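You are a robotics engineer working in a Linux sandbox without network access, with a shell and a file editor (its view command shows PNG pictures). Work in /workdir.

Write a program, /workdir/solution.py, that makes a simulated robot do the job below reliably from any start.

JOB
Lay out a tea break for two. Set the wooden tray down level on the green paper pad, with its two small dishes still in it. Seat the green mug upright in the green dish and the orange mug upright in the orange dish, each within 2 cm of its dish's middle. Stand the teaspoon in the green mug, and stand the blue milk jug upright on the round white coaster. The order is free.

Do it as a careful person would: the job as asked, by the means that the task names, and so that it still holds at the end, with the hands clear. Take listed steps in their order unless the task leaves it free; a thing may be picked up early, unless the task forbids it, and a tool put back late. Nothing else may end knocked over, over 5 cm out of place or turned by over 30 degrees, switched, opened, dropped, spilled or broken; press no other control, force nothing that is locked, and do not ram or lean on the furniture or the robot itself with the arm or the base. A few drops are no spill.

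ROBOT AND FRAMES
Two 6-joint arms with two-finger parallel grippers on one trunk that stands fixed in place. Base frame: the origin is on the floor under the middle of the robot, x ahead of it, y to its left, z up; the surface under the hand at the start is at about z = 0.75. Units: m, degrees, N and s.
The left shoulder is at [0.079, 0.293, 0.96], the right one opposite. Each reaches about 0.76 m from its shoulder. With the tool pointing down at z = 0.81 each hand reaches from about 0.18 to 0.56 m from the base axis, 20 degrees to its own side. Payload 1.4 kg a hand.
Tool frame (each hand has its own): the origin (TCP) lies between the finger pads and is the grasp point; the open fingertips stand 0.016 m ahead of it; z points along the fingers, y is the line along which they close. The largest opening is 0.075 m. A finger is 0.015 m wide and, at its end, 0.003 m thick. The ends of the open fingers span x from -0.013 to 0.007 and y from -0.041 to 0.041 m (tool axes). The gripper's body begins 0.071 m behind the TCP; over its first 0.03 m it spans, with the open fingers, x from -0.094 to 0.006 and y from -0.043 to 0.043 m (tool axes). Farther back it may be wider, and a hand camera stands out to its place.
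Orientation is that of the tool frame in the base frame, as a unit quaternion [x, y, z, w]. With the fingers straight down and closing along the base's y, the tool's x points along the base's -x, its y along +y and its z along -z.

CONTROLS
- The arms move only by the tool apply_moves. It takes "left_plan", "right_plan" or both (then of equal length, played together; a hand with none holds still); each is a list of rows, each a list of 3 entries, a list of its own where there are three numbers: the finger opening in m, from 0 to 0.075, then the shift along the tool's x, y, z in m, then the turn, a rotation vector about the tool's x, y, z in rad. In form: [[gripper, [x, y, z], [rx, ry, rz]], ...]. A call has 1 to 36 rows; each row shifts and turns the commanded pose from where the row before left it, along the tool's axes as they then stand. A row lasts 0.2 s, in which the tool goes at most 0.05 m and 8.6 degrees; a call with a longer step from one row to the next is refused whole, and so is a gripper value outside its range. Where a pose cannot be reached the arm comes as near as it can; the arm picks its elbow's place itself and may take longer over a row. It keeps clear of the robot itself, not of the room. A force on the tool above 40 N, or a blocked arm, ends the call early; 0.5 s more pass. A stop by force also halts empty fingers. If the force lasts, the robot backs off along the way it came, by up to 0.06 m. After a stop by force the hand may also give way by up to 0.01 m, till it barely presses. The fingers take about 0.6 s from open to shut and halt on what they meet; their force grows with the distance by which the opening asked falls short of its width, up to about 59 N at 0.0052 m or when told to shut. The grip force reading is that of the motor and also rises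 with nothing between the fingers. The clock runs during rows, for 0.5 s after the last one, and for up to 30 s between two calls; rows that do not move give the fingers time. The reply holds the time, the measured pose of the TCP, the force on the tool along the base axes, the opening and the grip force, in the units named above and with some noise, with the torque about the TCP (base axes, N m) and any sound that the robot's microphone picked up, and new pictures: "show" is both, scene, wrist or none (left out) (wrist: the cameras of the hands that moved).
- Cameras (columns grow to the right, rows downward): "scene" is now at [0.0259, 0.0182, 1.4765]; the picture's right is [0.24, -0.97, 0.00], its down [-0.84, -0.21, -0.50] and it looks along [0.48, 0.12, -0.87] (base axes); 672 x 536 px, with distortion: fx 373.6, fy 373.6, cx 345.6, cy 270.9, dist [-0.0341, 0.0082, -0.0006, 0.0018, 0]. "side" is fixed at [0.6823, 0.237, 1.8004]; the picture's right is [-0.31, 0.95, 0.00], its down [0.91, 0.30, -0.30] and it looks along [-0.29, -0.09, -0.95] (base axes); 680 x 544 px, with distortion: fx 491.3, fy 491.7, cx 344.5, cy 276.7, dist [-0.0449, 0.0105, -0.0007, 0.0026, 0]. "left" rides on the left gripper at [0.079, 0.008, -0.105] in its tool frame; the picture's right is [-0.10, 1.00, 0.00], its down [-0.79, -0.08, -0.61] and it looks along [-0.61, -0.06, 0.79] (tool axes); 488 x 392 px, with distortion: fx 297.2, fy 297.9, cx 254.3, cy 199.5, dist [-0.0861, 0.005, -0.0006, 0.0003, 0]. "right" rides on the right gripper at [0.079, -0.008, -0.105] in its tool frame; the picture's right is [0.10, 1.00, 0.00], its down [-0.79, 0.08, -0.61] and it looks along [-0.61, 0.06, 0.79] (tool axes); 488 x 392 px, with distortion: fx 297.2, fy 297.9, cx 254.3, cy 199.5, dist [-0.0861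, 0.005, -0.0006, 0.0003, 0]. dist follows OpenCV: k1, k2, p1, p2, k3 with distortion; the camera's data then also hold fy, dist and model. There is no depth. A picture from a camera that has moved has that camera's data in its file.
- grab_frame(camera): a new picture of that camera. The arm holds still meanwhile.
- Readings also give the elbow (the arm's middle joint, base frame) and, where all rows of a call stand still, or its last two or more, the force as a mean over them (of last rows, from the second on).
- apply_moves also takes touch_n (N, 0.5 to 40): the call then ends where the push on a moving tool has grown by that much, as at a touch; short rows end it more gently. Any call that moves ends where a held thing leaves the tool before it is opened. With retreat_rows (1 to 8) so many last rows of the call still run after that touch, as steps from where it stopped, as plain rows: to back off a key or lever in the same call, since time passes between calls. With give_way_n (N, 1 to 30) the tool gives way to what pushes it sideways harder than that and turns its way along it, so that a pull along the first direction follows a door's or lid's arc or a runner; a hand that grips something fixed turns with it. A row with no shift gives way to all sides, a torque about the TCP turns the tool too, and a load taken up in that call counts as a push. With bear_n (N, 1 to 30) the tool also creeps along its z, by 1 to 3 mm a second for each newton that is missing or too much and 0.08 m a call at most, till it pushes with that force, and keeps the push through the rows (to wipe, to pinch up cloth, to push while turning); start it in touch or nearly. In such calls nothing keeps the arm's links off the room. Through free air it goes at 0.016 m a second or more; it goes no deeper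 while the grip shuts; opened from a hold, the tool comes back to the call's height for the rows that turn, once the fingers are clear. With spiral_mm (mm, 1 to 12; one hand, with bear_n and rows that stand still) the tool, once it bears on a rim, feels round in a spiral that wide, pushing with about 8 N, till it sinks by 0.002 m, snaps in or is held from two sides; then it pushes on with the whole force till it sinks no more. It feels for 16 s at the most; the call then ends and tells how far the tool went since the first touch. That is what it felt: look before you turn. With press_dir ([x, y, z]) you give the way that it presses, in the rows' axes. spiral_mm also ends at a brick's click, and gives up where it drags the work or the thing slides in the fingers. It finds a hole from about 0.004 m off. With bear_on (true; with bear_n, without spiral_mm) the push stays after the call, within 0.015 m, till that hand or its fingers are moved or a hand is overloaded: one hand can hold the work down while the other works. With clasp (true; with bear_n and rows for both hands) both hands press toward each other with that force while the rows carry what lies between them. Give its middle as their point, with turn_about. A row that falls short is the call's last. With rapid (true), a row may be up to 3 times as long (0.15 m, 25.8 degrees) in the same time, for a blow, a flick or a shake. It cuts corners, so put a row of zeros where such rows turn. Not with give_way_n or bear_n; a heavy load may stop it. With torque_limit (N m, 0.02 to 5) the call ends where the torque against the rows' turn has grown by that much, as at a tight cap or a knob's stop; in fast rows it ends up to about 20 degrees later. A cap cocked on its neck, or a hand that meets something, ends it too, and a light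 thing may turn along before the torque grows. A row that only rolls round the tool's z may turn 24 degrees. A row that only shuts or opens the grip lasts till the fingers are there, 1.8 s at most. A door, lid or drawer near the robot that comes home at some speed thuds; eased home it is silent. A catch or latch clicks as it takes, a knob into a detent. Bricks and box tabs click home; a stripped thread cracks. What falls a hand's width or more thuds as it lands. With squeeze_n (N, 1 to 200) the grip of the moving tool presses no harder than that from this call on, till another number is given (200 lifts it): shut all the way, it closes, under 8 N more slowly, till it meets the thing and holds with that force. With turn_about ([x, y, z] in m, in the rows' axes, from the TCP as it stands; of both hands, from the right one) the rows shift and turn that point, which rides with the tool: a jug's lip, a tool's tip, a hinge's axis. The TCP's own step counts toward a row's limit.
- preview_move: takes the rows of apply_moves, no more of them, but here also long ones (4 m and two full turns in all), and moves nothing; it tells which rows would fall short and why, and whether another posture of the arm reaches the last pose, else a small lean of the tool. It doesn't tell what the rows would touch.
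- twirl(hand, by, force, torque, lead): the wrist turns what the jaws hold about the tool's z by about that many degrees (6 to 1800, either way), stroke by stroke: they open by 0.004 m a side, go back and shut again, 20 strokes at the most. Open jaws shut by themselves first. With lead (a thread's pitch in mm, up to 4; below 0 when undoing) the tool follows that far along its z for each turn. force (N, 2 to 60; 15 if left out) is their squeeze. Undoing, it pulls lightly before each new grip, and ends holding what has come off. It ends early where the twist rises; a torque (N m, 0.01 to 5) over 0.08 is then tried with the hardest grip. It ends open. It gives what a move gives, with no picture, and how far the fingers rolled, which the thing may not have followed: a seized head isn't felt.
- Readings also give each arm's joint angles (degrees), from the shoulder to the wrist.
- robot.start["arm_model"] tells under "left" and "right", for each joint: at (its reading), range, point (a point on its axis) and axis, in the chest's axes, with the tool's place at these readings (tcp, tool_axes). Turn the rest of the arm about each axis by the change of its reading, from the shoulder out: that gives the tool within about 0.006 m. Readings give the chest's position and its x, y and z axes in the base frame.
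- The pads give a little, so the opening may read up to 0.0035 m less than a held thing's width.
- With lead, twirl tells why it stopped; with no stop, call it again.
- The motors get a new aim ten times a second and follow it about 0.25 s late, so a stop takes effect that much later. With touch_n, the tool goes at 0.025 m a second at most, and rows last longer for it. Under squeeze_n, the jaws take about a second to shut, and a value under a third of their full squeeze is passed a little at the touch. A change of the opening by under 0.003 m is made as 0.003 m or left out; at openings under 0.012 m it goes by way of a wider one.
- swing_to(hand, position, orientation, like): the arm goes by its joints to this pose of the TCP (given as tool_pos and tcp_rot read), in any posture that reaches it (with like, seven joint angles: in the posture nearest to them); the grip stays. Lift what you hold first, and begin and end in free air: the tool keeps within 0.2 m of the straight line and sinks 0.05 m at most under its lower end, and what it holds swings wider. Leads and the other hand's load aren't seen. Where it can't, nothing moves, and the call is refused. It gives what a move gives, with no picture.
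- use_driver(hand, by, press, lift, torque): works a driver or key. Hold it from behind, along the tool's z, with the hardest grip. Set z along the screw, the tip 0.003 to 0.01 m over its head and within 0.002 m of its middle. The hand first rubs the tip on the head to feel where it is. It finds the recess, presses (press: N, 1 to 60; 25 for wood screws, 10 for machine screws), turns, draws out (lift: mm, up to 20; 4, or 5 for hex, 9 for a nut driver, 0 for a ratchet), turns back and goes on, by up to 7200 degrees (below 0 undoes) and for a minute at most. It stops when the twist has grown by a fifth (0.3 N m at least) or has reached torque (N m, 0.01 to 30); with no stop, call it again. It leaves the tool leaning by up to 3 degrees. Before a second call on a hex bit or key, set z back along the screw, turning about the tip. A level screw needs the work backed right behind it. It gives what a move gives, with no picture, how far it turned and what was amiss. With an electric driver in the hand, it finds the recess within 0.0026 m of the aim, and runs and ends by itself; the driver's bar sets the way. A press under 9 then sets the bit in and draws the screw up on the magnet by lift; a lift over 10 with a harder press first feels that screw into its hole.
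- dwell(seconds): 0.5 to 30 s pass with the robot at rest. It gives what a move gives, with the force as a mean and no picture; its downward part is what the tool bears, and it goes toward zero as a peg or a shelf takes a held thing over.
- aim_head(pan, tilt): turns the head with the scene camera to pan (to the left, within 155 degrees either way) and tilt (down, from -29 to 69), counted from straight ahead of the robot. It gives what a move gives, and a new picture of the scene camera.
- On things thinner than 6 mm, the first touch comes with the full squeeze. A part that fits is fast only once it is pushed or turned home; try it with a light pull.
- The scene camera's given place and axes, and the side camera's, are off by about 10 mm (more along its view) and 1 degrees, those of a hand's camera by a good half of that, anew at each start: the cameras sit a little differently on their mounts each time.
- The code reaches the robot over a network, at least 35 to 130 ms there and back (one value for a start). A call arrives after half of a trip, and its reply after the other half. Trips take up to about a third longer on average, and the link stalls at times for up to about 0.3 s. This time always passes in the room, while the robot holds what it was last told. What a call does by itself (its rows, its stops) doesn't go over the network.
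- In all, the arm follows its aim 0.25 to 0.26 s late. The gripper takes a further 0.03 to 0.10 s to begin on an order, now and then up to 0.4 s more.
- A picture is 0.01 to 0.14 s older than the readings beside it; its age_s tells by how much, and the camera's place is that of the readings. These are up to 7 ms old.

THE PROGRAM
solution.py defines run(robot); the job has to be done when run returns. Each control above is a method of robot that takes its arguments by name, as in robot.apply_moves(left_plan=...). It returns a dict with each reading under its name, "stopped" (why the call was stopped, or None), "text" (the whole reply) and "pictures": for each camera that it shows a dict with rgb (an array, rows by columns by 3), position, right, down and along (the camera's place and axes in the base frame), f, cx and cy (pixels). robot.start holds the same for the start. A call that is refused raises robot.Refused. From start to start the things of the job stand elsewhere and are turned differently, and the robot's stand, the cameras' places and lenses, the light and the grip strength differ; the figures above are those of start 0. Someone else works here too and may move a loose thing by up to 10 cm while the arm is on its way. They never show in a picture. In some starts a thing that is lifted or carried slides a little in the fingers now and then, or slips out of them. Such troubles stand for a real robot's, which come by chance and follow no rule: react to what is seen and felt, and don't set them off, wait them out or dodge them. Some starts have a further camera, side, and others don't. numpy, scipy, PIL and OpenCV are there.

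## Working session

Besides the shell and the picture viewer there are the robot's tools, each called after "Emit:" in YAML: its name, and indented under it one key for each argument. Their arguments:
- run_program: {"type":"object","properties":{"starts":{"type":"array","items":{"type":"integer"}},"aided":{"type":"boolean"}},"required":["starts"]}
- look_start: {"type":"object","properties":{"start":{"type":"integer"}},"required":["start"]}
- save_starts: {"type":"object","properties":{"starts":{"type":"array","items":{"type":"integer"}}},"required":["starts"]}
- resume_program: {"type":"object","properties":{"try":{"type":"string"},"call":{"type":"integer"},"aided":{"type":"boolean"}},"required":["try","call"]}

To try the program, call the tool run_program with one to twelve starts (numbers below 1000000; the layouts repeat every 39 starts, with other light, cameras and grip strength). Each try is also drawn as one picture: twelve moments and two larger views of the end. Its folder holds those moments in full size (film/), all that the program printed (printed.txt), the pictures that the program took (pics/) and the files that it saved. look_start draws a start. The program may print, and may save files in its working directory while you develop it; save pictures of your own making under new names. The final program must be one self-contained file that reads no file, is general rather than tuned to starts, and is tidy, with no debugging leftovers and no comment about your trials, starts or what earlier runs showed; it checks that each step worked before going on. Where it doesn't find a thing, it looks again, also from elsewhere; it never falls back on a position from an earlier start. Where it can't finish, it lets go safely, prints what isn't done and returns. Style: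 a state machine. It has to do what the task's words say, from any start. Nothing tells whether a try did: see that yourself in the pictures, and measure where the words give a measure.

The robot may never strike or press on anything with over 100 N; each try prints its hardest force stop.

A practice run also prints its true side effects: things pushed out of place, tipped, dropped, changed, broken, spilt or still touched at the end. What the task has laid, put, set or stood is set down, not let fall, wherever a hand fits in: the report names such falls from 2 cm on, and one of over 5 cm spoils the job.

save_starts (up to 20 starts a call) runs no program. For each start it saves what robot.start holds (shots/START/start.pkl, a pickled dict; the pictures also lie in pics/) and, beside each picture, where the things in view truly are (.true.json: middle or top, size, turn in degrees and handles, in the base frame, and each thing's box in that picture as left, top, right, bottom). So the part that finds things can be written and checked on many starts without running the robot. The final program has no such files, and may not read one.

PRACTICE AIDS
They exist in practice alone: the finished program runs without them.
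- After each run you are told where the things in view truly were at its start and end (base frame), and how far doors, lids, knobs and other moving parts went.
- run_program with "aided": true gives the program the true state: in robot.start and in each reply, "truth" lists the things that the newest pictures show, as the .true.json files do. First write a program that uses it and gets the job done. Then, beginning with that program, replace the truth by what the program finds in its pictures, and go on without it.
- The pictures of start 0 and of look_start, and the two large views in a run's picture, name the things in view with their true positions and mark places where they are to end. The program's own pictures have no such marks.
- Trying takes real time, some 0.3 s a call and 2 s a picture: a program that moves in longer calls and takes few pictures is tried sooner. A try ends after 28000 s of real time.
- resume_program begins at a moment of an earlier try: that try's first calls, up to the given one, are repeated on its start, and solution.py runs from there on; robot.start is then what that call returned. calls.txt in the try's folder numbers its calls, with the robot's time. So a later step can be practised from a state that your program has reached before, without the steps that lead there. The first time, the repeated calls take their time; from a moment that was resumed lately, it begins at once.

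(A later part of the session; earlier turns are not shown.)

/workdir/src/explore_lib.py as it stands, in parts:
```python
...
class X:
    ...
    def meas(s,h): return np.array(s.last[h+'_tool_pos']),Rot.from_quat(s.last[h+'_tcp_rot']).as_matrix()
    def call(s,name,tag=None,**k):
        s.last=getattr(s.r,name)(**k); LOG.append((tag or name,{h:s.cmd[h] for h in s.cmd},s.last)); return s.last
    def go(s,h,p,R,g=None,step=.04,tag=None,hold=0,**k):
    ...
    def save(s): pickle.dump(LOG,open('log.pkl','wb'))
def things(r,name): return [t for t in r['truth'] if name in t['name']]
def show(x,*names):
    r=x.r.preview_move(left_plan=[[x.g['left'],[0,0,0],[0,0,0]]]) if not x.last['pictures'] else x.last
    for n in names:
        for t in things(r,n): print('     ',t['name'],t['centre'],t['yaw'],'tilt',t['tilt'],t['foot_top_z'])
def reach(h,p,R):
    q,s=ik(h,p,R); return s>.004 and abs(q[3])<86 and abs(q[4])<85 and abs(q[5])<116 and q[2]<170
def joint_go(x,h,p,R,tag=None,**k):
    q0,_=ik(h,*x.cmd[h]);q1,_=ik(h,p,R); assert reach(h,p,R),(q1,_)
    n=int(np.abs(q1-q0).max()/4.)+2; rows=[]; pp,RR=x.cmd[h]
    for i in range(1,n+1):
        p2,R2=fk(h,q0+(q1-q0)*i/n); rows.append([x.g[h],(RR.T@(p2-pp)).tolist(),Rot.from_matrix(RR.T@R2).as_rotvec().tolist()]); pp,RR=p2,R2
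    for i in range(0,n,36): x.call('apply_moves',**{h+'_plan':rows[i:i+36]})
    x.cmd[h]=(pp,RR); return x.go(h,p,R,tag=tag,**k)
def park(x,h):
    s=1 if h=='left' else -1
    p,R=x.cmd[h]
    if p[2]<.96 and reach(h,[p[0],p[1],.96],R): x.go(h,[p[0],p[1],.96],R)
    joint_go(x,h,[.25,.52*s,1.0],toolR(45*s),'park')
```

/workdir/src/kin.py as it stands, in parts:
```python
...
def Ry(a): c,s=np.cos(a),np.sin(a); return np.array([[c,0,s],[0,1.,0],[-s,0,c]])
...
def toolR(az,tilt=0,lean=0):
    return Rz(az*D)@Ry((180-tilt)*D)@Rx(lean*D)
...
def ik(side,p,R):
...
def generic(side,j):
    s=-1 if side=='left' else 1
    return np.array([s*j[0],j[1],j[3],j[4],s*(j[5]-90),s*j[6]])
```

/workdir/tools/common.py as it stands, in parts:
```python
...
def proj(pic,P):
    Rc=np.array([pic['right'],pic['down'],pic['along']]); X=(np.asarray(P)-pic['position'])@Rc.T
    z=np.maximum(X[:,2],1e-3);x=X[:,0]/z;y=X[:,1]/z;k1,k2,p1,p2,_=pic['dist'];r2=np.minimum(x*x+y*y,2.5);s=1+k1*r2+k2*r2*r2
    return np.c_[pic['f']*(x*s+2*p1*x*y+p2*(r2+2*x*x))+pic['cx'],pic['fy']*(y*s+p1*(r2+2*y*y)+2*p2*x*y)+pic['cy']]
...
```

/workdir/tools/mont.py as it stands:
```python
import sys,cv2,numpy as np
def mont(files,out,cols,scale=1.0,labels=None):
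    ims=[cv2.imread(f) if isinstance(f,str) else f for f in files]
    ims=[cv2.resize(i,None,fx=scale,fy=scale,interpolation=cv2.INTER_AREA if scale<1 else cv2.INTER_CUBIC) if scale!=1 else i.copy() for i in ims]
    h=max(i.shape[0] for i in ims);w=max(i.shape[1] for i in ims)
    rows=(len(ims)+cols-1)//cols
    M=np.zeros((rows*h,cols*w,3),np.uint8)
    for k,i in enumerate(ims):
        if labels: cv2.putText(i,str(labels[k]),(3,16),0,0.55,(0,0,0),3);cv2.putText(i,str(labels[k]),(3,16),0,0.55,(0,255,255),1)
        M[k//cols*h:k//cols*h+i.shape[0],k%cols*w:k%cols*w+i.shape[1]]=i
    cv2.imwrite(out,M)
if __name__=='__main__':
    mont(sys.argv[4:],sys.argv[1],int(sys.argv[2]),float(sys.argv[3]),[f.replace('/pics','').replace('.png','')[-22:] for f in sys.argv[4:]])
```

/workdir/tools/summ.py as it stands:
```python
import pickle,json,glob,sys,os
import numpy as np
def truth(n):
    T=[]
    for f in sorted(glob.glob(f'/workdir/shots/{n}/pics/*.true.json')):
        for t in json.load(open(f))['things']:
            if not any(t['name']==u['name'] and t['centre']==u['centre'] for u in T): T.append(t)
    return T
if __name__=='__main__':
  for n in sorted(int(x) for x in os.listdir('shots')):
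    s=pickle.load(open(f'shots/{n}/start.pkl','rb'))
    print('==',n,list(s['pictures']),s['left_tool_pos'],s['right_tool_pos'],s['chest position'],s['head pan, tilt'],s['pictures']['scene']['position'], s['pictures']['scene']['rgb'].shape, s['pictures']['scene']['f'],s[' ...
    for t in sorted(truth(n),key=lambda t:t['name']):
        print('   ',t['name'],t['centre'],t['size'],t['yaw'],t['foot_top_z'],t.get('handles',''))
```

```bash
cd /workdir; grep -v '^      ' runs/004_start13/printed.txt | cut -c1-330 | grep -E '^(fw|pre|above|touch|still|up|stop)'; grep -v '^      ' runs/004_start27/printed.txt | cut -c1-330 | grep -E '^(fw|pre|above|touch|still|up|stop)'; ls runs/004_start13/pics/*.png | tr '\n' ' '
```

```text
fw 0
pre left t 16.4 err [-1.4  1.4  2.8] [ 0.  -0.2  0.2] F [-5.8, 2.8, -1.2] [0.06, 0.0, 0.06] gap 0.075 0.1 None q [23.0, 37.6, 0.0, 66.7, 55.9, 60.2, -63.1]
above left t 17.8 err [-0.9 -0.8  3.6] [ 0.2 -0.3  0.4] F [-14.5, 3.2, -0.7] [0.02, -0.06, 0.04] gap 0.035 0.0 None q [20.0, 67.1, 0.0, 39.3, 59.7, 57.7, -65.8]
touch left t 19.2 err [-6.1 -0.7 49.7] [0.4 0.2 0.3] F [-7.4, 1.7, -1.4] [0.01, -0.02, 0.03] gap 0.035 0.0 stopped in row 3 (left hand): the force on the tool changed by as much as was asked; the commanded pose now lies on the row's line, as far along as the tool got q [20.0, 68.3, 0.0, 38.8, 59.6, 57.8, -65.9]
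stopped in row 3 (left hand): the force on the tool changed by as much as was asked; the commanded pose now lies on the row's line, as far along as the tool got
still left t 19.9 err [-5.4 -0.8 53.2] [ 0.2  0.1 -0.1] F [-5.1, 1.7, 0.0] [0.01, -0.02, 0.04] gap 0.035 0.1 None q [19.9, 68.5, 0.0, 37.6, 60.6, 57.5, -66.3]
up left t 20.7 err [-1.   0.2 -2.7] [0.  0.2 0. ] F [-3.4, 0.9, -0.8] [0.02, -0.04, 0.06] gap 0.035 0.1 None q [19.9, 68.5, 0.0, 37.6, 60.9, 57.5, -66.3]
fw 24
pre right t 16.3 err [ 0.5 -0.5  4.9] [-0.   0.1 -0.4] F [-3.8, -1.8, -0.7] [0.01, 0.03, -0.06] gap 0.075 0.0 None q [22.8, 41.4, 0.0, 67.1, 32.3, 68.2, -68.3]
above right t 17.7 err [1.5 2.1 8.3] [ 0.3 -0.9 -0.3] F [-0.3, 0.1, -0.6] [-0.03, -0.02, -0.04] gap 0.035 0.0 None q [20.0, 71.0, 0.0, 36.6, 37.1, 65.0, -69.7]
touch right t 18.6 err [-5.8  0.7 61.1] [-0.  -0.1 -0.3] F [-6.7, -2.1, -0.3] [0.02, -0.04, -0.02] gap 0.035 0.1 stopped in row 1 (right hand): the force on the tool changed by as much as was asked; the commanded pose now lies on the row's line, as far along as the tool got q [19.9, 71.3, 0.0, 36.2, 38.1, 65.0, -69.7]
stopped in row 1 (right hand): the force on the tool changed by as much as was asked; the commanded pose now lies on the row's line, as far along as the tool got
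still right t 19.3 err [-5.8  1.  64.8] [-0.1  0.1 -0.2] F [-6.4, -2.1, 0.1] [-0.02, 0.0, -0.05] gap 0.035 0.0 None q [19.9, 71.6, 0.0, 34.5, 39.7, 65.0, -69.7]
up right t 20.1 err [-0.4 -0.3 -2.5] [-0.   0.  -0.1] F [-6.6, -1.8, -0.8] [-0.04, -0.06, 0.01] gap 0.035 0.3 None q [19.9, 71.6, 0.0, 34.4, 39.9, 65.0, -69.7]
runs/004_start13/pics/000_left.png runs/004_start13/pics/000_right.png runs/004_start13/pics/000_scene.png runs/004_start13/pics/000_side.png runs/004_start13/pics/008_scene.png runs/004_start13/pics/010_left.png runs/004_start13/pics/012_left.png runs/004_start13/pics/014_left.png runs/004_start13/pics/014_scene.png runs/004_start13/pics/016_left.png runs/004_start13/pics/016_scene.png runs/004_start13/pics/017_left.png runs/004_start13/pics/017_scene.png runs/004_start13/pics/018_left.png runs/004_start13/pics/018_scene.png runs/004_start13/pics/019_left.png runs/004_start13/pics/019_scene.png runs/004_start13/pics/021_left.png runs/004_start13/pics/021_scene.png 
```

```bash
cd /workdir; python3 - <<'E'
import sys; sys.path.insert(0,'tools')
from common import *
np.set_printoptions(precision=2,suppress=True,linewidth=200,formatter={'float':lambda v:'%6.2f'%v})
for f in ('runs/003_start0','runs/004_start13','runs/004_start27'):
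  L=pickle.load(open(f+'/log.pkl','rb'))
  for h in ('left','right'):
    prev=None
    for tag,c,r in L[1:]:
        if h+'_joint angles' not in r: continue
        q=generic(h,r[h+'_joint angles']); qc,s=ik(h,*c[h])
        if prev is not None and np.abs(q-prev).max()>.15 and np.abs(q-qc).max()<3 and tag!='apply_moves': print(h[0],'%-8s'%tag,'moved',q-prev,'err',q-qc)
        prev=q
E
```

```text
l a        moved [ 41.80  47.90 -48.10  -0.30  -0.60  12.10] err [ -0.19  -1.35   1.44  -0.79  -0.10   0.11]
l jug      moved [  1.70  19.30 -23.30  -5.50  -0.80   1.60] err [ -0.28   0.83  -2.62   1.52   0.20  -0.18]
l jug      moved [ -5.30 -33.20  68.70 -68.80  -7.10  -2.00] err [  0.27   0.94  -0.66   0.57   0.57   0.27]
l jug      moved [-17.10   2.80  -6.40   5.50 -11.50 -12.80] err [  0.17  -0.72   0.77  -0.52   0.66   0.34]
l co       moved [  4.20 -38.00  79.00 -84.00  47.00  77.70] err [ -0.12   0.32   0.16   0.66   0.47   0.61]
l co       moved [ -3.40  15.30 -17.60 -13.40  -1.90  -2.10] err [  0.30  -1.75   2.01   0.24   1.70   0.70]
l co       moved [  0.00  -7.30 -43.30  88.90  -0.70   0.30] err [  0.30  -1.93   1.48  -0.75   1.00   1.00]
l park     moved [ 45.70 -34.10  46.50  19.00  -0.60   6.30] err [  0.42   1.67  -2.12   0.64   0.40   1.72]
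r a        moved [ 12.90  16.10 -23.90   6.70  -0.20  12.70] err [ -0.38  -0.60   0.43  -0.03  -0.60  -0.58]
r spoon    moved [  3.50  13.80  -4.40  -9.60   0.30  48.60] err [ -0.33  -1.26   1.39  -0.53  -0.30  -0.43]
r spoon2   moved [  7.80   5.50   5.40  -9.80   0.20 -81.60] err [ -0.13   0.81  -0.46   0.36  -0.10   0.37]
l park     moved [  0.10   0.00   0.00   0.00   0.00   0.20] err [ -0.04  -0.62   0.83  -0.21  -0.10   0.06]
l above    moved [  3.00  29.50 -27.40   3.80   2.50   2.70] err [ -0.24  -1.25   1.63  -0.96  -0.37  -0.52]
l up       moved [  0.00   0.00   0.00   0.30   0.00   0.00] err [ -0.01  -0.06   0.68  -0.41  -0.01  -0.03]
l shut     moved [  0.00   0.00   0.80  -0.80   0.00   0.00] err [ -0.01  -0.06   1.48  -1.21  -0.01  -0.03]
l lift     moved [ -0.10  -1.80  -3.20   5.50   0.00   0.00] err [  0.08   0.61   1.36  -1.15   0.03   0.19]
l carry    moved [-16.40 -44.50  76.90 -41.90  -4.50 -18.20] err [  0.44   0.71  -0.00  -0.16   0.74   0.39]
l down     moved [ -0.10   3.60   3.70  -8.50  -0.10  -0.10] err [  0.34  -0.63   0.20  -0.22   0.64   0.29]
l away     moved [  0.00  -8.80 -10.90  20.80   0.10   0.10] err [  0.04   1.30   0.62  -0.61   0.00   0.09]
r above    moved [ -2.80  29.60 -30.50   4.80  -3.20  -1.40] err [  0.26  -1.21   0.97  -0.93   0.30   0.35]
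r up       moved [  0.00   0.00  -0.10   0.20   0.00   0.00] err [ -0.02  -0.09   0.71  -0.59   0.01   0.05]
r lift     moved [  0.00  -1.70  -1.90   4.50  -0.10   0.00] err [ -0.19   1.03   1.15  -1.18  -0.19  -0.11]
r carry    moved [ 11.40 -38.00  62.40 -10.50  -3.60  16.40] err [ -0.04   0.85   0.53  -0.80   0.47  -0.02]
r down     moved [ -0.10   2.50   2.80  -5.60   0.00   0.00] err [ -0.14  -0.42  -0.59   1.29   0.47  -0.02]
r open     moved [  0.10   0.00   0.00   0.20  -0.20  -0.10] err [  0.03   0.03  -0.01   0.26  -0.22  -0.17]
r away     moved [ -0.30  -6.50 -12.50  19.60  -0.30  -0.30] err [ -0.27   0.51   0.59  -0.22  -0.52  -0.47]
```

```bash
cd /workdir; cat >> src/explore_lib.py <<'E'
def settle(x,h,p,R,tol=.0015,n=4,tag='settle',**k):
    p=np.array(p)
    for i in range(n):
        pm,Rm=x.meas(h); e=p-pm
        print('   settle',i,np.round(e*1000,1))
        if np.linalg.norm(e)<tol: break
        x.go(h,x.cmd[h][0]+e,R,tag=tag,**k)
def rel(x,h,d,**k):
    return x.go(h,x.cmd[h][0]+d,x.cmd[h][1],**k)
def bear(x,h,n,rows=8,tag='bear',**k):
    z0=x.meas(h)[0]
    r=x.go(h,*x.cmd[h],hold=rows,bear_n=n,press_dir=(x.cmd[h][1].T@[0,0,-1]).tolist(),tag=tag,**k)
    print('   moved',np.round((x.meas(h)[0]-z0)*1000,1),'at',x.meas(h)[0],[ (k,v) for k,v in r.items() if k not in x.r.start and k not in('truth',)])
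    x.cmd[h]=(x.meas(h)[0],x.cmd[h][1])
E
cat > src/e2.py <<'E'
def run(robot):
    x=X(robot)
    try:
        t=things(robot.start,'tray')[0]; pad=things(robot.start,'pad')[0]
        park(x,'left');park(x,'right')
        x.call('aim_head',pan=0,tilt=55)
        g=np.array(t['centre'])+[-.082,0,0]; g[2]=.774
        h='left' if g[1]>0 else 'right'; az=-90 if h=='left' else 90
        tilt=35
        for fw in range(0,45,2):
            R=Ry(-fw*D)@toolR(az,tilt)
            if reach(h,g,R) and reach(h,g+[0,0,.04],R): break
        print('fw',fw)
        joint_go(x,h,g+[-.07,0,.16],Ry(-(fw+5)*D)@toolR(az,tilt),'pre',show='wrist')
        x.go(h,g+[-.005,0,.04],R,g=.035,tag='above',show='wrist')
        x.go(h,g+[0,0,.003],R,step=.01,tag='down')
        settle(x,h,g+[0,0,.003],R)
        bear(x,h,3,show='both')
        r=rel(x,h,[0,0,0],tag='still')
        r=rel(x,h,[0,0,.006],tag='up')
        r=x.go(h,*x.cmd[h],g=0,hold=4,tag='shut',show='both'); show(x,'tray','dish','pad')
        p,R=x.cmd[h]
        r=x.go(h,p+[-.005,0,.045],R,step=.008,tag='lift',hold=3,show='both'); show(x,'tray','dish','pad')
        dst=np.array([pad['centre'][0]-.082,pad['centre'][1],p[2]+.045])
        R2=Ry(fw*D)@R
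        r=x.go(h,dst,R2,step=.015,tag='carry',hold=3,show='both'); show(x,'tray','dish','pad')
        r=rel(x,h,[0,0,-.02],step=.005,tag='lower'); show(x,'tray')
        bear(x,h,3,rows=12,show='both'); show(x,'tray','dish','pad')
        r=x.go(h,*x.cmd[h],g=.025,hold=3,tag='open'); 
        r=x.go(h,x.cmd[h][0]+[0,0,.1],x.cmd[h][1],step=.02,tag='away',show='both'); show(x,'tray','dish','pad')
    finally: x.save()
E
cat src/kin.py src/explore_lib.py src/e2.py > solution.py
```

```text
(no output)
```

Emit:
run_program:
  starts: [13,27]
  aided: true

```text
start 13: the program ran to its end; ended at 42 s after 23 calls; force stops 0; side effects: none; picture: runs/005_start13/film.png
truly, at the start (base frame, m): finished work tray middle [0.65, 0.06, 0.765], turned -90.0 degrees; paper pad middle [0.433, 0.023, 0.753], turned -1.0 degrees; mug middle [0.394, 0.429, 0.797], turned -90.0 degrees; clay trinket dish middle [0.635, 0.104, 0.764], turned -90.0 degrees; mug middle [0.36, -0.261, 0.797], turned -90.0 degrees; clay trinket dish middle [0.665, 0.016, 0.764], turned -90.0 degrees; teaspoon middle [0.671, -0.221, 0.757], turned 142.0 degrees; milk jug middle [0.551, 0.296, 0.8], turned 0.0 degrees; coaster blank middle [0.649, 0.445, 0.752], turned -163.0 degrees
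truly, at the end (base frame, m): finished work tray middle [0.429, 0.031, 0.772], turned -90.0 degrees; paper pad middle [0.433, 0.023, 0.753], turned -1.0 degrees; mug middle [0.394, 0.429, 0.797], turned -90.0 degrees; clay trinket dish middle [0.413, 0.075, 0.771], turned -90.0 degrees; mug middle [0.36, -0.261, 0.797], turned -90.0 degrees; clay trinket dish middle [0.444, -0.013, 0.771], turned -89.0 degrees; teaspoon middle [0.671, -0.221, 0.757], turned 142.0 degrees; milk jug middle [0.551, 0.296, 0.8], turned 0.0 degrees; coaster blank middle [0.649, 0.445, 0.752], turned -163.0 degrees
669, 0.016, 0.767] -89.0 tilt 1 [0.756, 0.777]
      paper pad [0.433, 0.023, 0.753] -1.0 tilt 0 [0.75, 0.757]
lift left t 28.7 err [-11.9   4.  -40.4] [0.2 2.4 0.2] F [4.9, -2.0, -3.4] [-0.19, 0.07, 0.02] gap 0.0055 56.7 None q [19.6, 71.0, 0.0, 39.2, 58.7, 56.7, -66.2]
      finished work tray [0.638, 0.065, 0.77] -90.0 tilt 2 [0.75, 0.79]
      clay trinket dish [0.623, 0.11, 0.771] -90.0 tilt 2 [0.759, 0.782]
      clay trinket dish [0.652, 0.022, 0.768] -90.0 tilt 2 [0.756, 0.779]
      paper pad [0.433, 0.023, 0.753] -1.0 tilt 0 [0.75, 0.757]
carry left t 32.9 err [-14.   12.1 -31.3] [1.8 3.2 0.4] F [3.9, -1.1, -4.7] [-0.05, 0.26, -0.03] gap 0.0055 56.7 None q [36.4, 27.8, 0.0, 118.0, 15.0, 62.1, -47.5]
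      finished work tray [0.421, 0.041, 0.78] -90.0 tilt 3 [0.757, 0.803]
      clay trinket dish [0.404, 0.085, 0.782] -90.0 tilt 3 [0.769, 0.794]
      clay trinket dish [0.435, -0.003, 0.776] -89.0 tilt 3 [0.764, 0.789]
      paper pad [0.433, 0.023, 0.753] -1.0 tilt 0 [0.75, 0.757]
lower left t 34.4 err [ -8.5   7.8 -19.9] [0.4 1.5 0.4] F [-1.2, 0.7, 1.6] [-0.11, 0.07, 0.04] gap 0.0055 57.2 None q [36.4, 29.1, 0.0, 119.1, 10.4, 62.1, -47.4]
      finished work tray [0.427, 0.036, 0.775] -90.0 tilt 1 [0.757, 0.792]
bear left t 37.6 err [ -6.2   3.5 -23.3] [-0.7  0.9  0.1] F [0.4, 0.5, 4.5] [0.18, 0.3, -0.06] gap 0.0055 57.0 None q [36.5, 29.9, 0.0, 119.2, 8.3, 61.6, -47.3]
   moved [ 2.3 -4.3 -3.4] at [0.3448 0.0265 0.7799] [('left_mean force', [0.06, 1.2, 3.76]), ('right_mean force', [1.76, -1.54, 0.43]), ("left joints allow a turn about the tool's z of", [70.0, -170.0])]
      finished work tray [0.429, 0.031, 0.772] -90.0 tilt 0 [0.757, 0.787]
      clay trinket dish [0.413, 0.075, 0.771] -90.0 tilt 0 [0.762, 0.78]
      clay trinket dish [0.444, -0.013, 0.771] -89.0 tilt 0 [0.762, 0.78]
      paper pad [0.433, 0.023, 0.753] -1.0 tilt 0 [0.75, 0.757]
open left t 40.0 err [0.6 0.4 0.7] [-0.8  1.   0.2] F [0.6, 0.5, 0.1] [0.0, -0.01, 0.03] gap 0.0245 0.1 None q [36.3, 29.9, 0.0, 119.2, 8.3, 61.5, -47.3]
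away left t 41.6 err [  0.8   2.4 -12.4] [-0.2  0.7 -0.1] F [-0.4, -0.2, -2.4] [-0.08, 0.02, -0.01] gap 0.0245 0.1 None q [36.3, 18.5, 0.0, 111.9, 27.6, 62.0, -47.9]
      finished work tray [0.429, 0.031, 0.772] -90.0 tilt 0 [0.757, 0.787]
      clay trinket dish [0.413, 0.075, 0.771] -90.0 tilt 0 [0.762, 0.78]
      clay trinket dish [0.444, -0.013, 0.771] -89.0 tilt 0 [0.762, 0.78]
      paper pad [0.433, 0.023, 0.753] -1.0 tilt 0 [0.75, 0.757]

start 27: the program ran to its end; ended at 42 s after 24 calls; force stops 0; side effects: clay dish tipped; clay dish was pushed out of place; pad s7 was pushed out of place; picture: runs/005_start27/film.png
truly, at the start (base frame, m): finished work tray middle [0.744, -0.05, 0.765], turned -90.0 degrees; paper pad middle [0.497, -0.025, 0.753], turned 88.0 degrees; mug middle [0.529, 0.282, 0.797], turned -90.0 degrees; clay trinket dish middle [0.729, -0.006, 0.764], turned -90.0 degrees; mug middle [0.43, -0.228, 0.797], turned -90.0 degrees; clay trinket dish middle [0.759, -0.094, 0.764], turned -90.0 degrees; teaspoon middle [0.801, -0.271, 0.757], turned 131.0 degrees; milk jug middle [0.656, 0.387, 0.8], turned -61.0 degrees; coaster blank middle [0.752, 0.246, 0.752], turned -101.0 degrees
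truly, at the end (base frame, m): finished work tray middle [0.495, -0.03, 0.772], turned -89.0 degrees; paper pad middle [0.35, -0.017, 0.753], turned 90.0 degrees; mug middle [0.529, 0.282, 0.797], turned -90.0 degrees; clay trinket dish middle [0.461, 0.019, 0.771], turned -88.0 degrees; mug middle [0.402, -0.234, 0.797], turned -56.0 degrees; clay trinket dish middle [0.463, -0.073, 0.771], turned -105.0 degrees; teaspoon middle [0.801, -0.271, 0.757], turned 131.0 degrees; milk jug middle [0.656, 0.387, 0.8], turned -61.0 degrees; coaster blank middle [0.752, 0.246, 0.752], turned -101.0 degrees
      paper pad [0.497, -0.025, 0.753] 88.0 tilt 0 [0.75, 0.757]
lift right t 29.1 err [-10.4  -4.  -47. ] [-0.2  3.4 -0.4] F [8.7, 2.8, -4.0] [0.11, 0.08, 0.02] gap 0.0055 51.1 None q [19.5, 74.5, 0.0, 37.8, 36.6, 64.1, -69.4]
      finished work tray [0.728, -0.054, 0.794] -89.0 tilt 19 [0.75, 0.837]
      clay trinket dish [0.696, -0.006, 0.781] -88.0 tilt 19 [0.757, 0.805]
      clay trinket dish [0.703, -0.082, 0.822] -86.0 tilt 132 [0.78, 0.863]
      paper pad [0.497, -0.025, 0.753] 88.0 tilt 0 [0.75, 0.757]
carry right t 33.6 err [ -6.1  -8.1 -35.7] [-1.6  2.1 -0.1] F [4.5, 1.9, -4.2] [-0.05, 0.17, 0.09] gap 0.0055 50.7 None q [30.9, 38.4, 0.0, 99.9, 24.7, 60.8, -54.0]
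      finished work tray [0.491, -0.034, 0.774] -89.0 tilt 3 [0.754, 0.795]
      clay trinket dish [0.456, 0.015, 0.775] -88.0 tilt 3 [0.763, 0.787]
      clay trinket dish [0.478, -0.062, 0.81] -85.0 tilt 109 [0.762, 0.859]
      paper pad [0.35, -0.017, 0.753] 90.0 tilt 0 [0.75, 0.757]
lower right t 35.2 err [ -3.2  -4.5 -21. ] [-0.7  0.6 -0.1] F [0.0, -0.3, 0.6] [-0.18, 0.08, 0.04] gap 0.0055 50.9 None q [31.1, 38.8, 0.0, 101.1, 21.2, 60.9, -53.7]
      finished work tray [0.495, -0.03, 0.772] -89.0 tilt 1 [0.755, 0.79]
bear right t 38.4 err [ -2.4  -4.4 -22.7] [-0.7  0.5 -0.3] F [-0.9, -0.3, 4.5] [-0.38, -0.03, -0.02] gap 0.0055 50.6 None q [31.1, 39.0, 0.0, 101.3, 20.6, 60.9, -53.4]
   moved [ 0.8  0.1 -1.7] at [ 0.4126 -0.0294  0.7832] [('left_mean force', [1.57, 1.33, 0.43]), ('right_mean force', [-1.19, -0.79, 3.66]), ("right joints allow a turn about the tool's z of", [180.0, -60.0])]
      finished work tray [0.495, -0.03, 0.772] -89.0 tilt 1 [0.756, 0.788]
      clay trinket dish [0.461, 0.019, 0.771] -88.0 tilt 1 [0.762, 0.781]
      clay trinket dish [0.482, -0.06, 0.807] -89.0 tilt 110 [0.755, 0.858]
      paper pad [0.35, -0.017, 0.753] 90.0 tilt 0 [0.75, 0.757]
open right t 40.8 err [ 0.2 -0.5  0.4] [-0.7  0.6 -0.4] F [-0.3, -0.1, -0.2] [0.01, -0.03, 0.01] gap 0.0246 0.1 None q [31.0, 38.9, 0.0, 101.2, 20.7, 61.0, -53.4]
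away right t 42.3 err [  0.1   0.8 -16.9] [-0.5  0.7  0.1] F [-0.9, -0.8, -2.6] [0.07, -0.11, 0.02] gap 0.0246 0.1 None q [31.1, 30.6, 0.0, 93.8, 36.8, 60.7, -53.8]
      finished work tray [0.495, -0.03, 0.772] -89.0 tilt 0 [0.757, 0.787]
      clay trinket dish [0.461, 0.019, 0.771] -88.0 tilt 0 [0.762, 0.78]
      clay trinket dish [0.463, -0.073, 0.771] -105.0 tilt 180 [0.762, 0.78]
      paper pad [0.35, -0.017, 0.753] 90.0 tilt 0 [0.75, 0.757]
```

```bash
cd /workdir; for r in 13 27; do sed -n '/^fw/,/^lift/p' runs/005_start$r/printed.txt | cut -c1-200; done;  python3 tools/mont.py out/m1.png 4 0.8 $(ls runs/005_start13/pics/0*_{left,scene}.png | sed -n '3,10p')  $(ls runs/005_start27/pics/0*_{right,scene}.png | sed -n '6,13p')
```

```text
fw 0
pre left t 16.5 err [-1.5  1.3  3.4] [ 0.1 -0.3  0.3] F [-3.6, 0.4, -0.1] [0.08, 0.02, 0.07] gap 0.075 0.0 None q [23.1, 37.6, 0.0, 66.5, 56.0, 60.3, -63.0]
above left t 17.9 err [-1.4 -1.4  2.5] [ 0.4 -0.5  0.1] F [-12.7, 2.7, 0.0] [0.04, -0.07, 0.07] gap 0.035 0.0 None q [20.1, 67.0, 0.0, 39.6, 59.5, 58.0, -65.9]
down left t 19.2 err [-0.9 -0.8  6.3] [ 0.4 -0.5  0.1] F [-2.6, 0.7, 1.3] [0.11, 0.08, 0.05] gap 0.035 0.1 None q [19.9, 71.1, 0.0, 39.2, 56.1, 58.0, -66.2]
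   settle 0 [ 0.9  0.8 -6.3]
settle left t 20.0 err [-1.6 -1.7  4.8] [ 0.5 -0.2  0.2] F [-3.5, 1.0, 2.2] [0.05, 0.07, 0.06] gap 0.035 0.0 None q [19.9, 72.0, 0.0, 39.1, 55.4, 58.0, -66.2]
   settle 1 [0.7 0.9 1.5]
settle left t 20.7 err [-0.6 -1.5  3.7] [ 0.4 -0.5  0.1] F [-7.3, 1.3, 1.2] [0.06, -0.02, 0.04] gap 0.035 0.0 None q [19.7, 72.2, 0.0, 38.6, 55.6, 57.9, -66.4]
   settle 2 [-1.  -0.2  1.1]
bear left t 23.1 err [ 4.2 -3.4 -0. ] [-0.7 -1.2  0.2] F [-11.2, 3.2, 4.8] [0.05, -0.09, 0.03] gap 0.035 0.1 None q [19.4, 72.9, 0.0, 38.5, 54.0, 57.0, -66.5]
   moved [ 4.8 -1.9 -3.7] at [0.5738 0.0583 0.7722] [('left_mean force', [-3.51, 0.84, 3.41]), ('right_mean force', [2.14, -2.1, 0.76]), ("left joints allow a turn about the tool's z of", [50.0, -10.0
still left t 23.8 err [ 0.  -0.2  0.1] [-0.8 -1.3  0.1] F [-7.4, 1.1, 4.1] [0.12, -0.04, 0.05] gap 0.035 0.2 None q [19.5, 72.8, 0.0, 38.5, 54.0, 57.0, -66.5]
up left t 24.6 err [-0.1 -0.5 -5.5] [-0.8 -1.3  0.1] F [-0.1, 0.5, 2.7] [0.13, -0.03, 0.06] gap 0.035 0.1 None q [19.5, 72.8, 0.0, 38.5, 54.0, 57.0, -66.5]
shut left t 26.3 err [-0.6 -1.  -4.8] [-1.2 -1.1  0.2] F [-1.3, 0.4, 3.6] [0.14, 0.23, 0.03] gap 0.0055 57.2 None q [19.5, 72.9, 0.0, 38.3, 54.2, 56.6, -66.3]
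      finished work tray [0.655, 0.059, 0.767] -90.0 tilt 1 [0.75, 0.784]
      clay trinket dish [0.639, 0.103, 0.766] -90.0 tilt 1 [0.756, 0.776]
      clay trinket dish [0.669, 0.016, 0.767] -89.0 tilt 1 [0.756, 0.777]
      paper pad [0.433, 0.023, 0.753] -1.0 tilt 0 [0.75, 0.757]
lift left t 28.7 err [-11.9   4.  -40.4] [0.2 2.4 0.2] F [4.9, -2.0, -3.4] [-0.19, 0.07, 0.02] gap 0.0055 56.7 None q [19.6, 71.0, 0.0, 39.2, 58.7, 56.7, -66.2]
fw 24
pre right t 16.6 err [ 0.6 -0.1  4.5] [ 0.1  0.1 -0.5] F [-4.5, -1.8, -0.6] [-0.02, 0.01, -0.05] gap 0.075 0.1 None q [22.8, 41.3, 0.0, 67.4, 31.8, 68.2, -68.2]
above right t 18.0 err [0.3 1.6 7.5] [-0.1 -0.6 -0.3] F [-15.2, -4.3, 0.2] [-0.02, -0.08, -0.07] gap 0.035 0.0 None q [20.0, 71.3, 0.0, 36.0, 38.0, 65.2, -69.7]
down right t 19.4 err [-1.3  2.   3.4] [-0.2  0.2 -0.3] F [1.0, 1.1, -0.6] [-0.07, 0.07, -0.05] gap 0.035 0.0 None q [19.9, 76.8, 0.0, 33.9, 35.2, 65.1, -69.8]
   settle 0 [ 1.3 -2.  -3.4]
settle right t 20.1 err [-0.4  1.7  7.3] [-0.1 -0.2 -0.3] F [-9.9, -2.3, 1.9] [-0.05, 0.01, -0.06] gap 0.035 0.1 None q [19.6, 77.0, 0.0, 33.5, 35.1, 65.0, -70.0]
   settle 1 [-0.9  0.3 -3.9]
settle right t 21.1 err [0.1 1.6 6.3] [-0.1 -0.2 -0.3] F [-9.6, -2.9, 3.1] [-0.06, 0.04, -0.04] gap 0.035 0.2 None q [19.6, 77.3, 0.0, 34.2, 34.2, 65.0, -70.0]
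   settle 2 [-0.5  0.1  1. ]
bear right t 23.4 err [0.4 1.4 5.2] [ 0.4 -0.1 -0.1] F [-5.8, -2.2, 5.9] [-0.07, 0.04, 0.02] gap 0.0352 0.5 None q [19.5, 77.4, 0.0, 34.3, 33.9, 64.3, -70.0]
   moved [ 0.3 -0.2 -1.1] at [ 0.6628 -0.0503  0.7749] [('left_mean force', [1.85, 1.47, 0.42]), ('right_mean force', [-1.64, -0.67, 4.83]), ("right joints allow a turn about the tool's z of", [10.0, 
still right t 24.2 err [-0.1  0.3  0.1] [ 0.5 -0.2 -0.1] F [-2.2, -0.9, 6.0] [-0.11, 0.15, 0.0] gap 0.0352 0.2 None q [19.5, 77.4, 0.0, 34.3, 33.9, 64.3, -70.0]
up right t 24.9 err [-0.3  0.9 -5.8] [ 1.  -0.2  0. ] F [-14.9, -4.2, 5.5] [-0.01, -0.01, 0.01] gap 0.0352 0.1 None q [19.4, 77.0, 0.0, 35.3, 33.1, 63.7, -70.0]
shut right t 26.7 err [ 1.9  0.9 -5.6] [ 0.8 -0.5  0.1] F [-4.3, -0.9, 3.1] [-0.24, 0.2, 0.01] gap 0.0055 50.8 None q [19.4, 77.6, 0.0, 34.0, 33.5, 64.0, -70.2]
      finished work tray [0.744, -0.048, 0.798] -88.0 tilt 23 [0.75, 0.846]
      clay trinket dish [0.712, 0.0, 0.784] -87.0 tilt 23 [0.757, 0.81]
      clay trinket dish [0.717, -0.076, 0.824] -85.0 tilt 136 [0.783, 0.864]
      paper pad [0.497, -0.025, 0.753] 88.0 tilt 0 [0.75, 0.757]
lift right t 29.1 err [-10.4  -4.  -47. ] [-0.2  3.4 -0.4] F [8.7, 2.8, -4.0] [0.11, 0.08, 0.02] gap 0.0055 51.1 None q [19.5, 74.5, 0.0, 37.8, 36.6, 64.1, -69.4]
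```

View /workdir/out/m1.png

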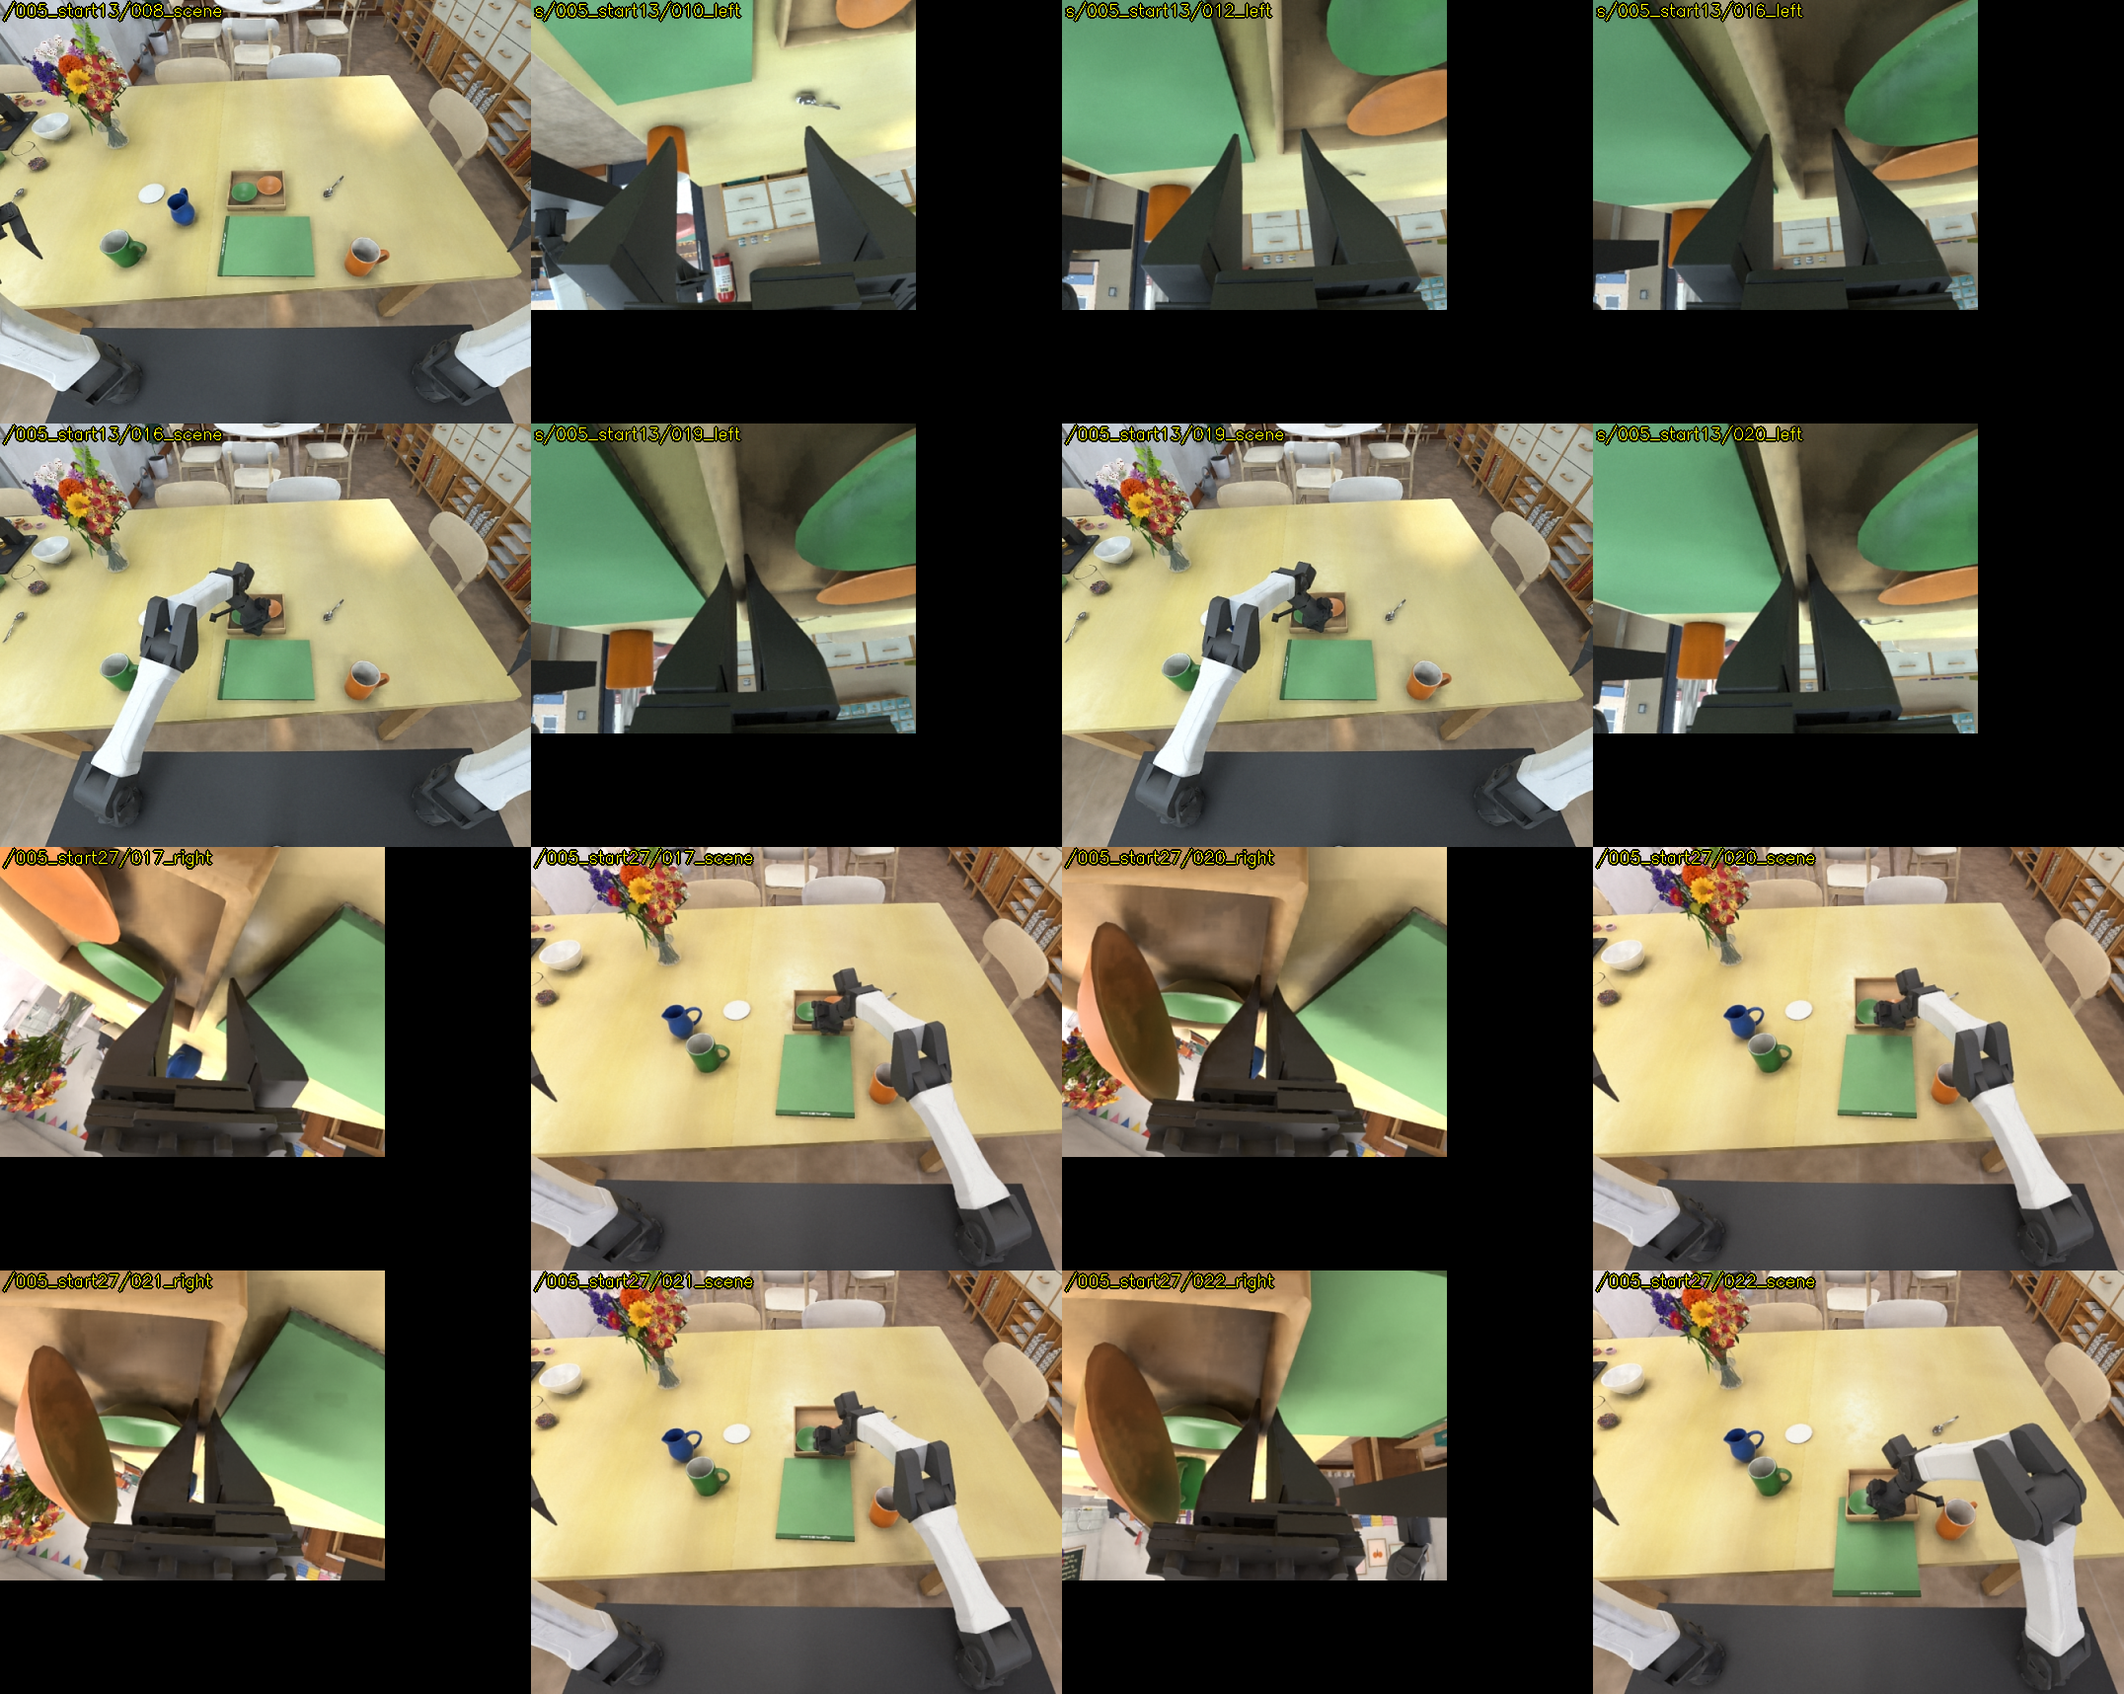

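```bash
cd /workdir; python3 - <<'E'
import sys; sys.path.insert(0,'tools')
from common import *
def crop(f,x0,y0,w,h,S=480,flip=True):
    im=cv2.imread(f)[y0:y0+h,x0:x0+w]; s=S/max(w,h); im=cv2.resize(im,None,fx=s,fy=s,interpolation=cv2.INTER_CUBIC)
    return im[::-1,::-1] if flip else im
r='runs/003_start0/pics/'
ims=[crop(r+'020_left.png',210,0,180,180),crop(r+'023_left.png',255,105,160,160),crop('shots/4/pics/000_left.png',105,85,170,170),crop(r+'015_right.png',195,110,220,220),
crop(r+'008_right.png',60,90,260,260),crop(r+'013_right.png',0,0,200,200),crop('runs/005_start13/pics/016_scene.png',250,190,110,110,flip=False),crop('runs/003_start0/pics/012_right.png',130,140,240,240,flip=False)]
mont(ims,'out/m1.png',4)
E
```

```text
(no output)
```

View /workdir/out/m1.png

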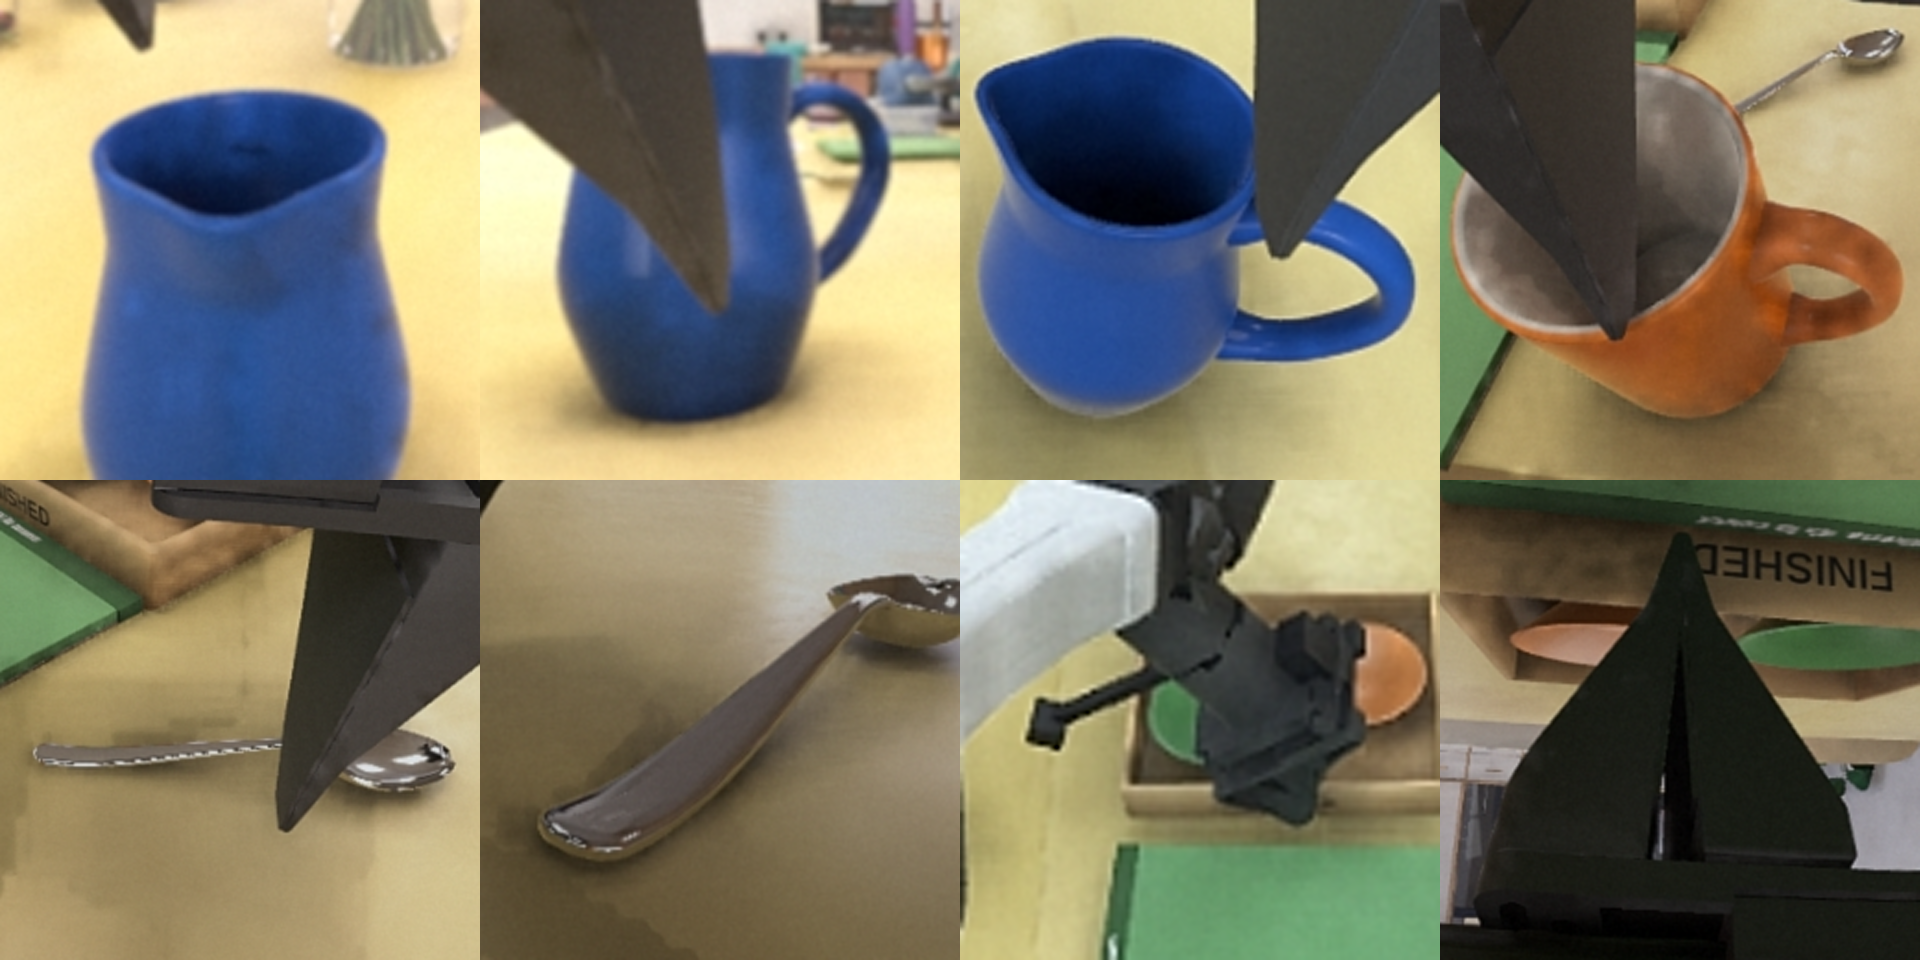

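```bash
cd /workdir; python3 - <<'E'
import sys; sys.path.insert(0,'tools')
from common import *
ims=[];lab=[]
for n in range(0,39):
    s=pickle.load(open(f'shots/{n}/start.pkl','rb')); p=s['pictures']['scene']; T=truth(n)
    c=proj(p,np.array([t['centre'] for t in T])); m=(c.min(0)+c.max(0))/2
    x0=int(np.clip(m[0]-150,0,372));y0=int(np.clip(m[1]-95,0,340))
    ims.append(p['rgb'][y0:y0+190,x0:x0+300,::-1].copy());lab.append(n)
mont(ims[:36],'out/m1.png',6,1,lab)
E
```

```text
(no output)
```

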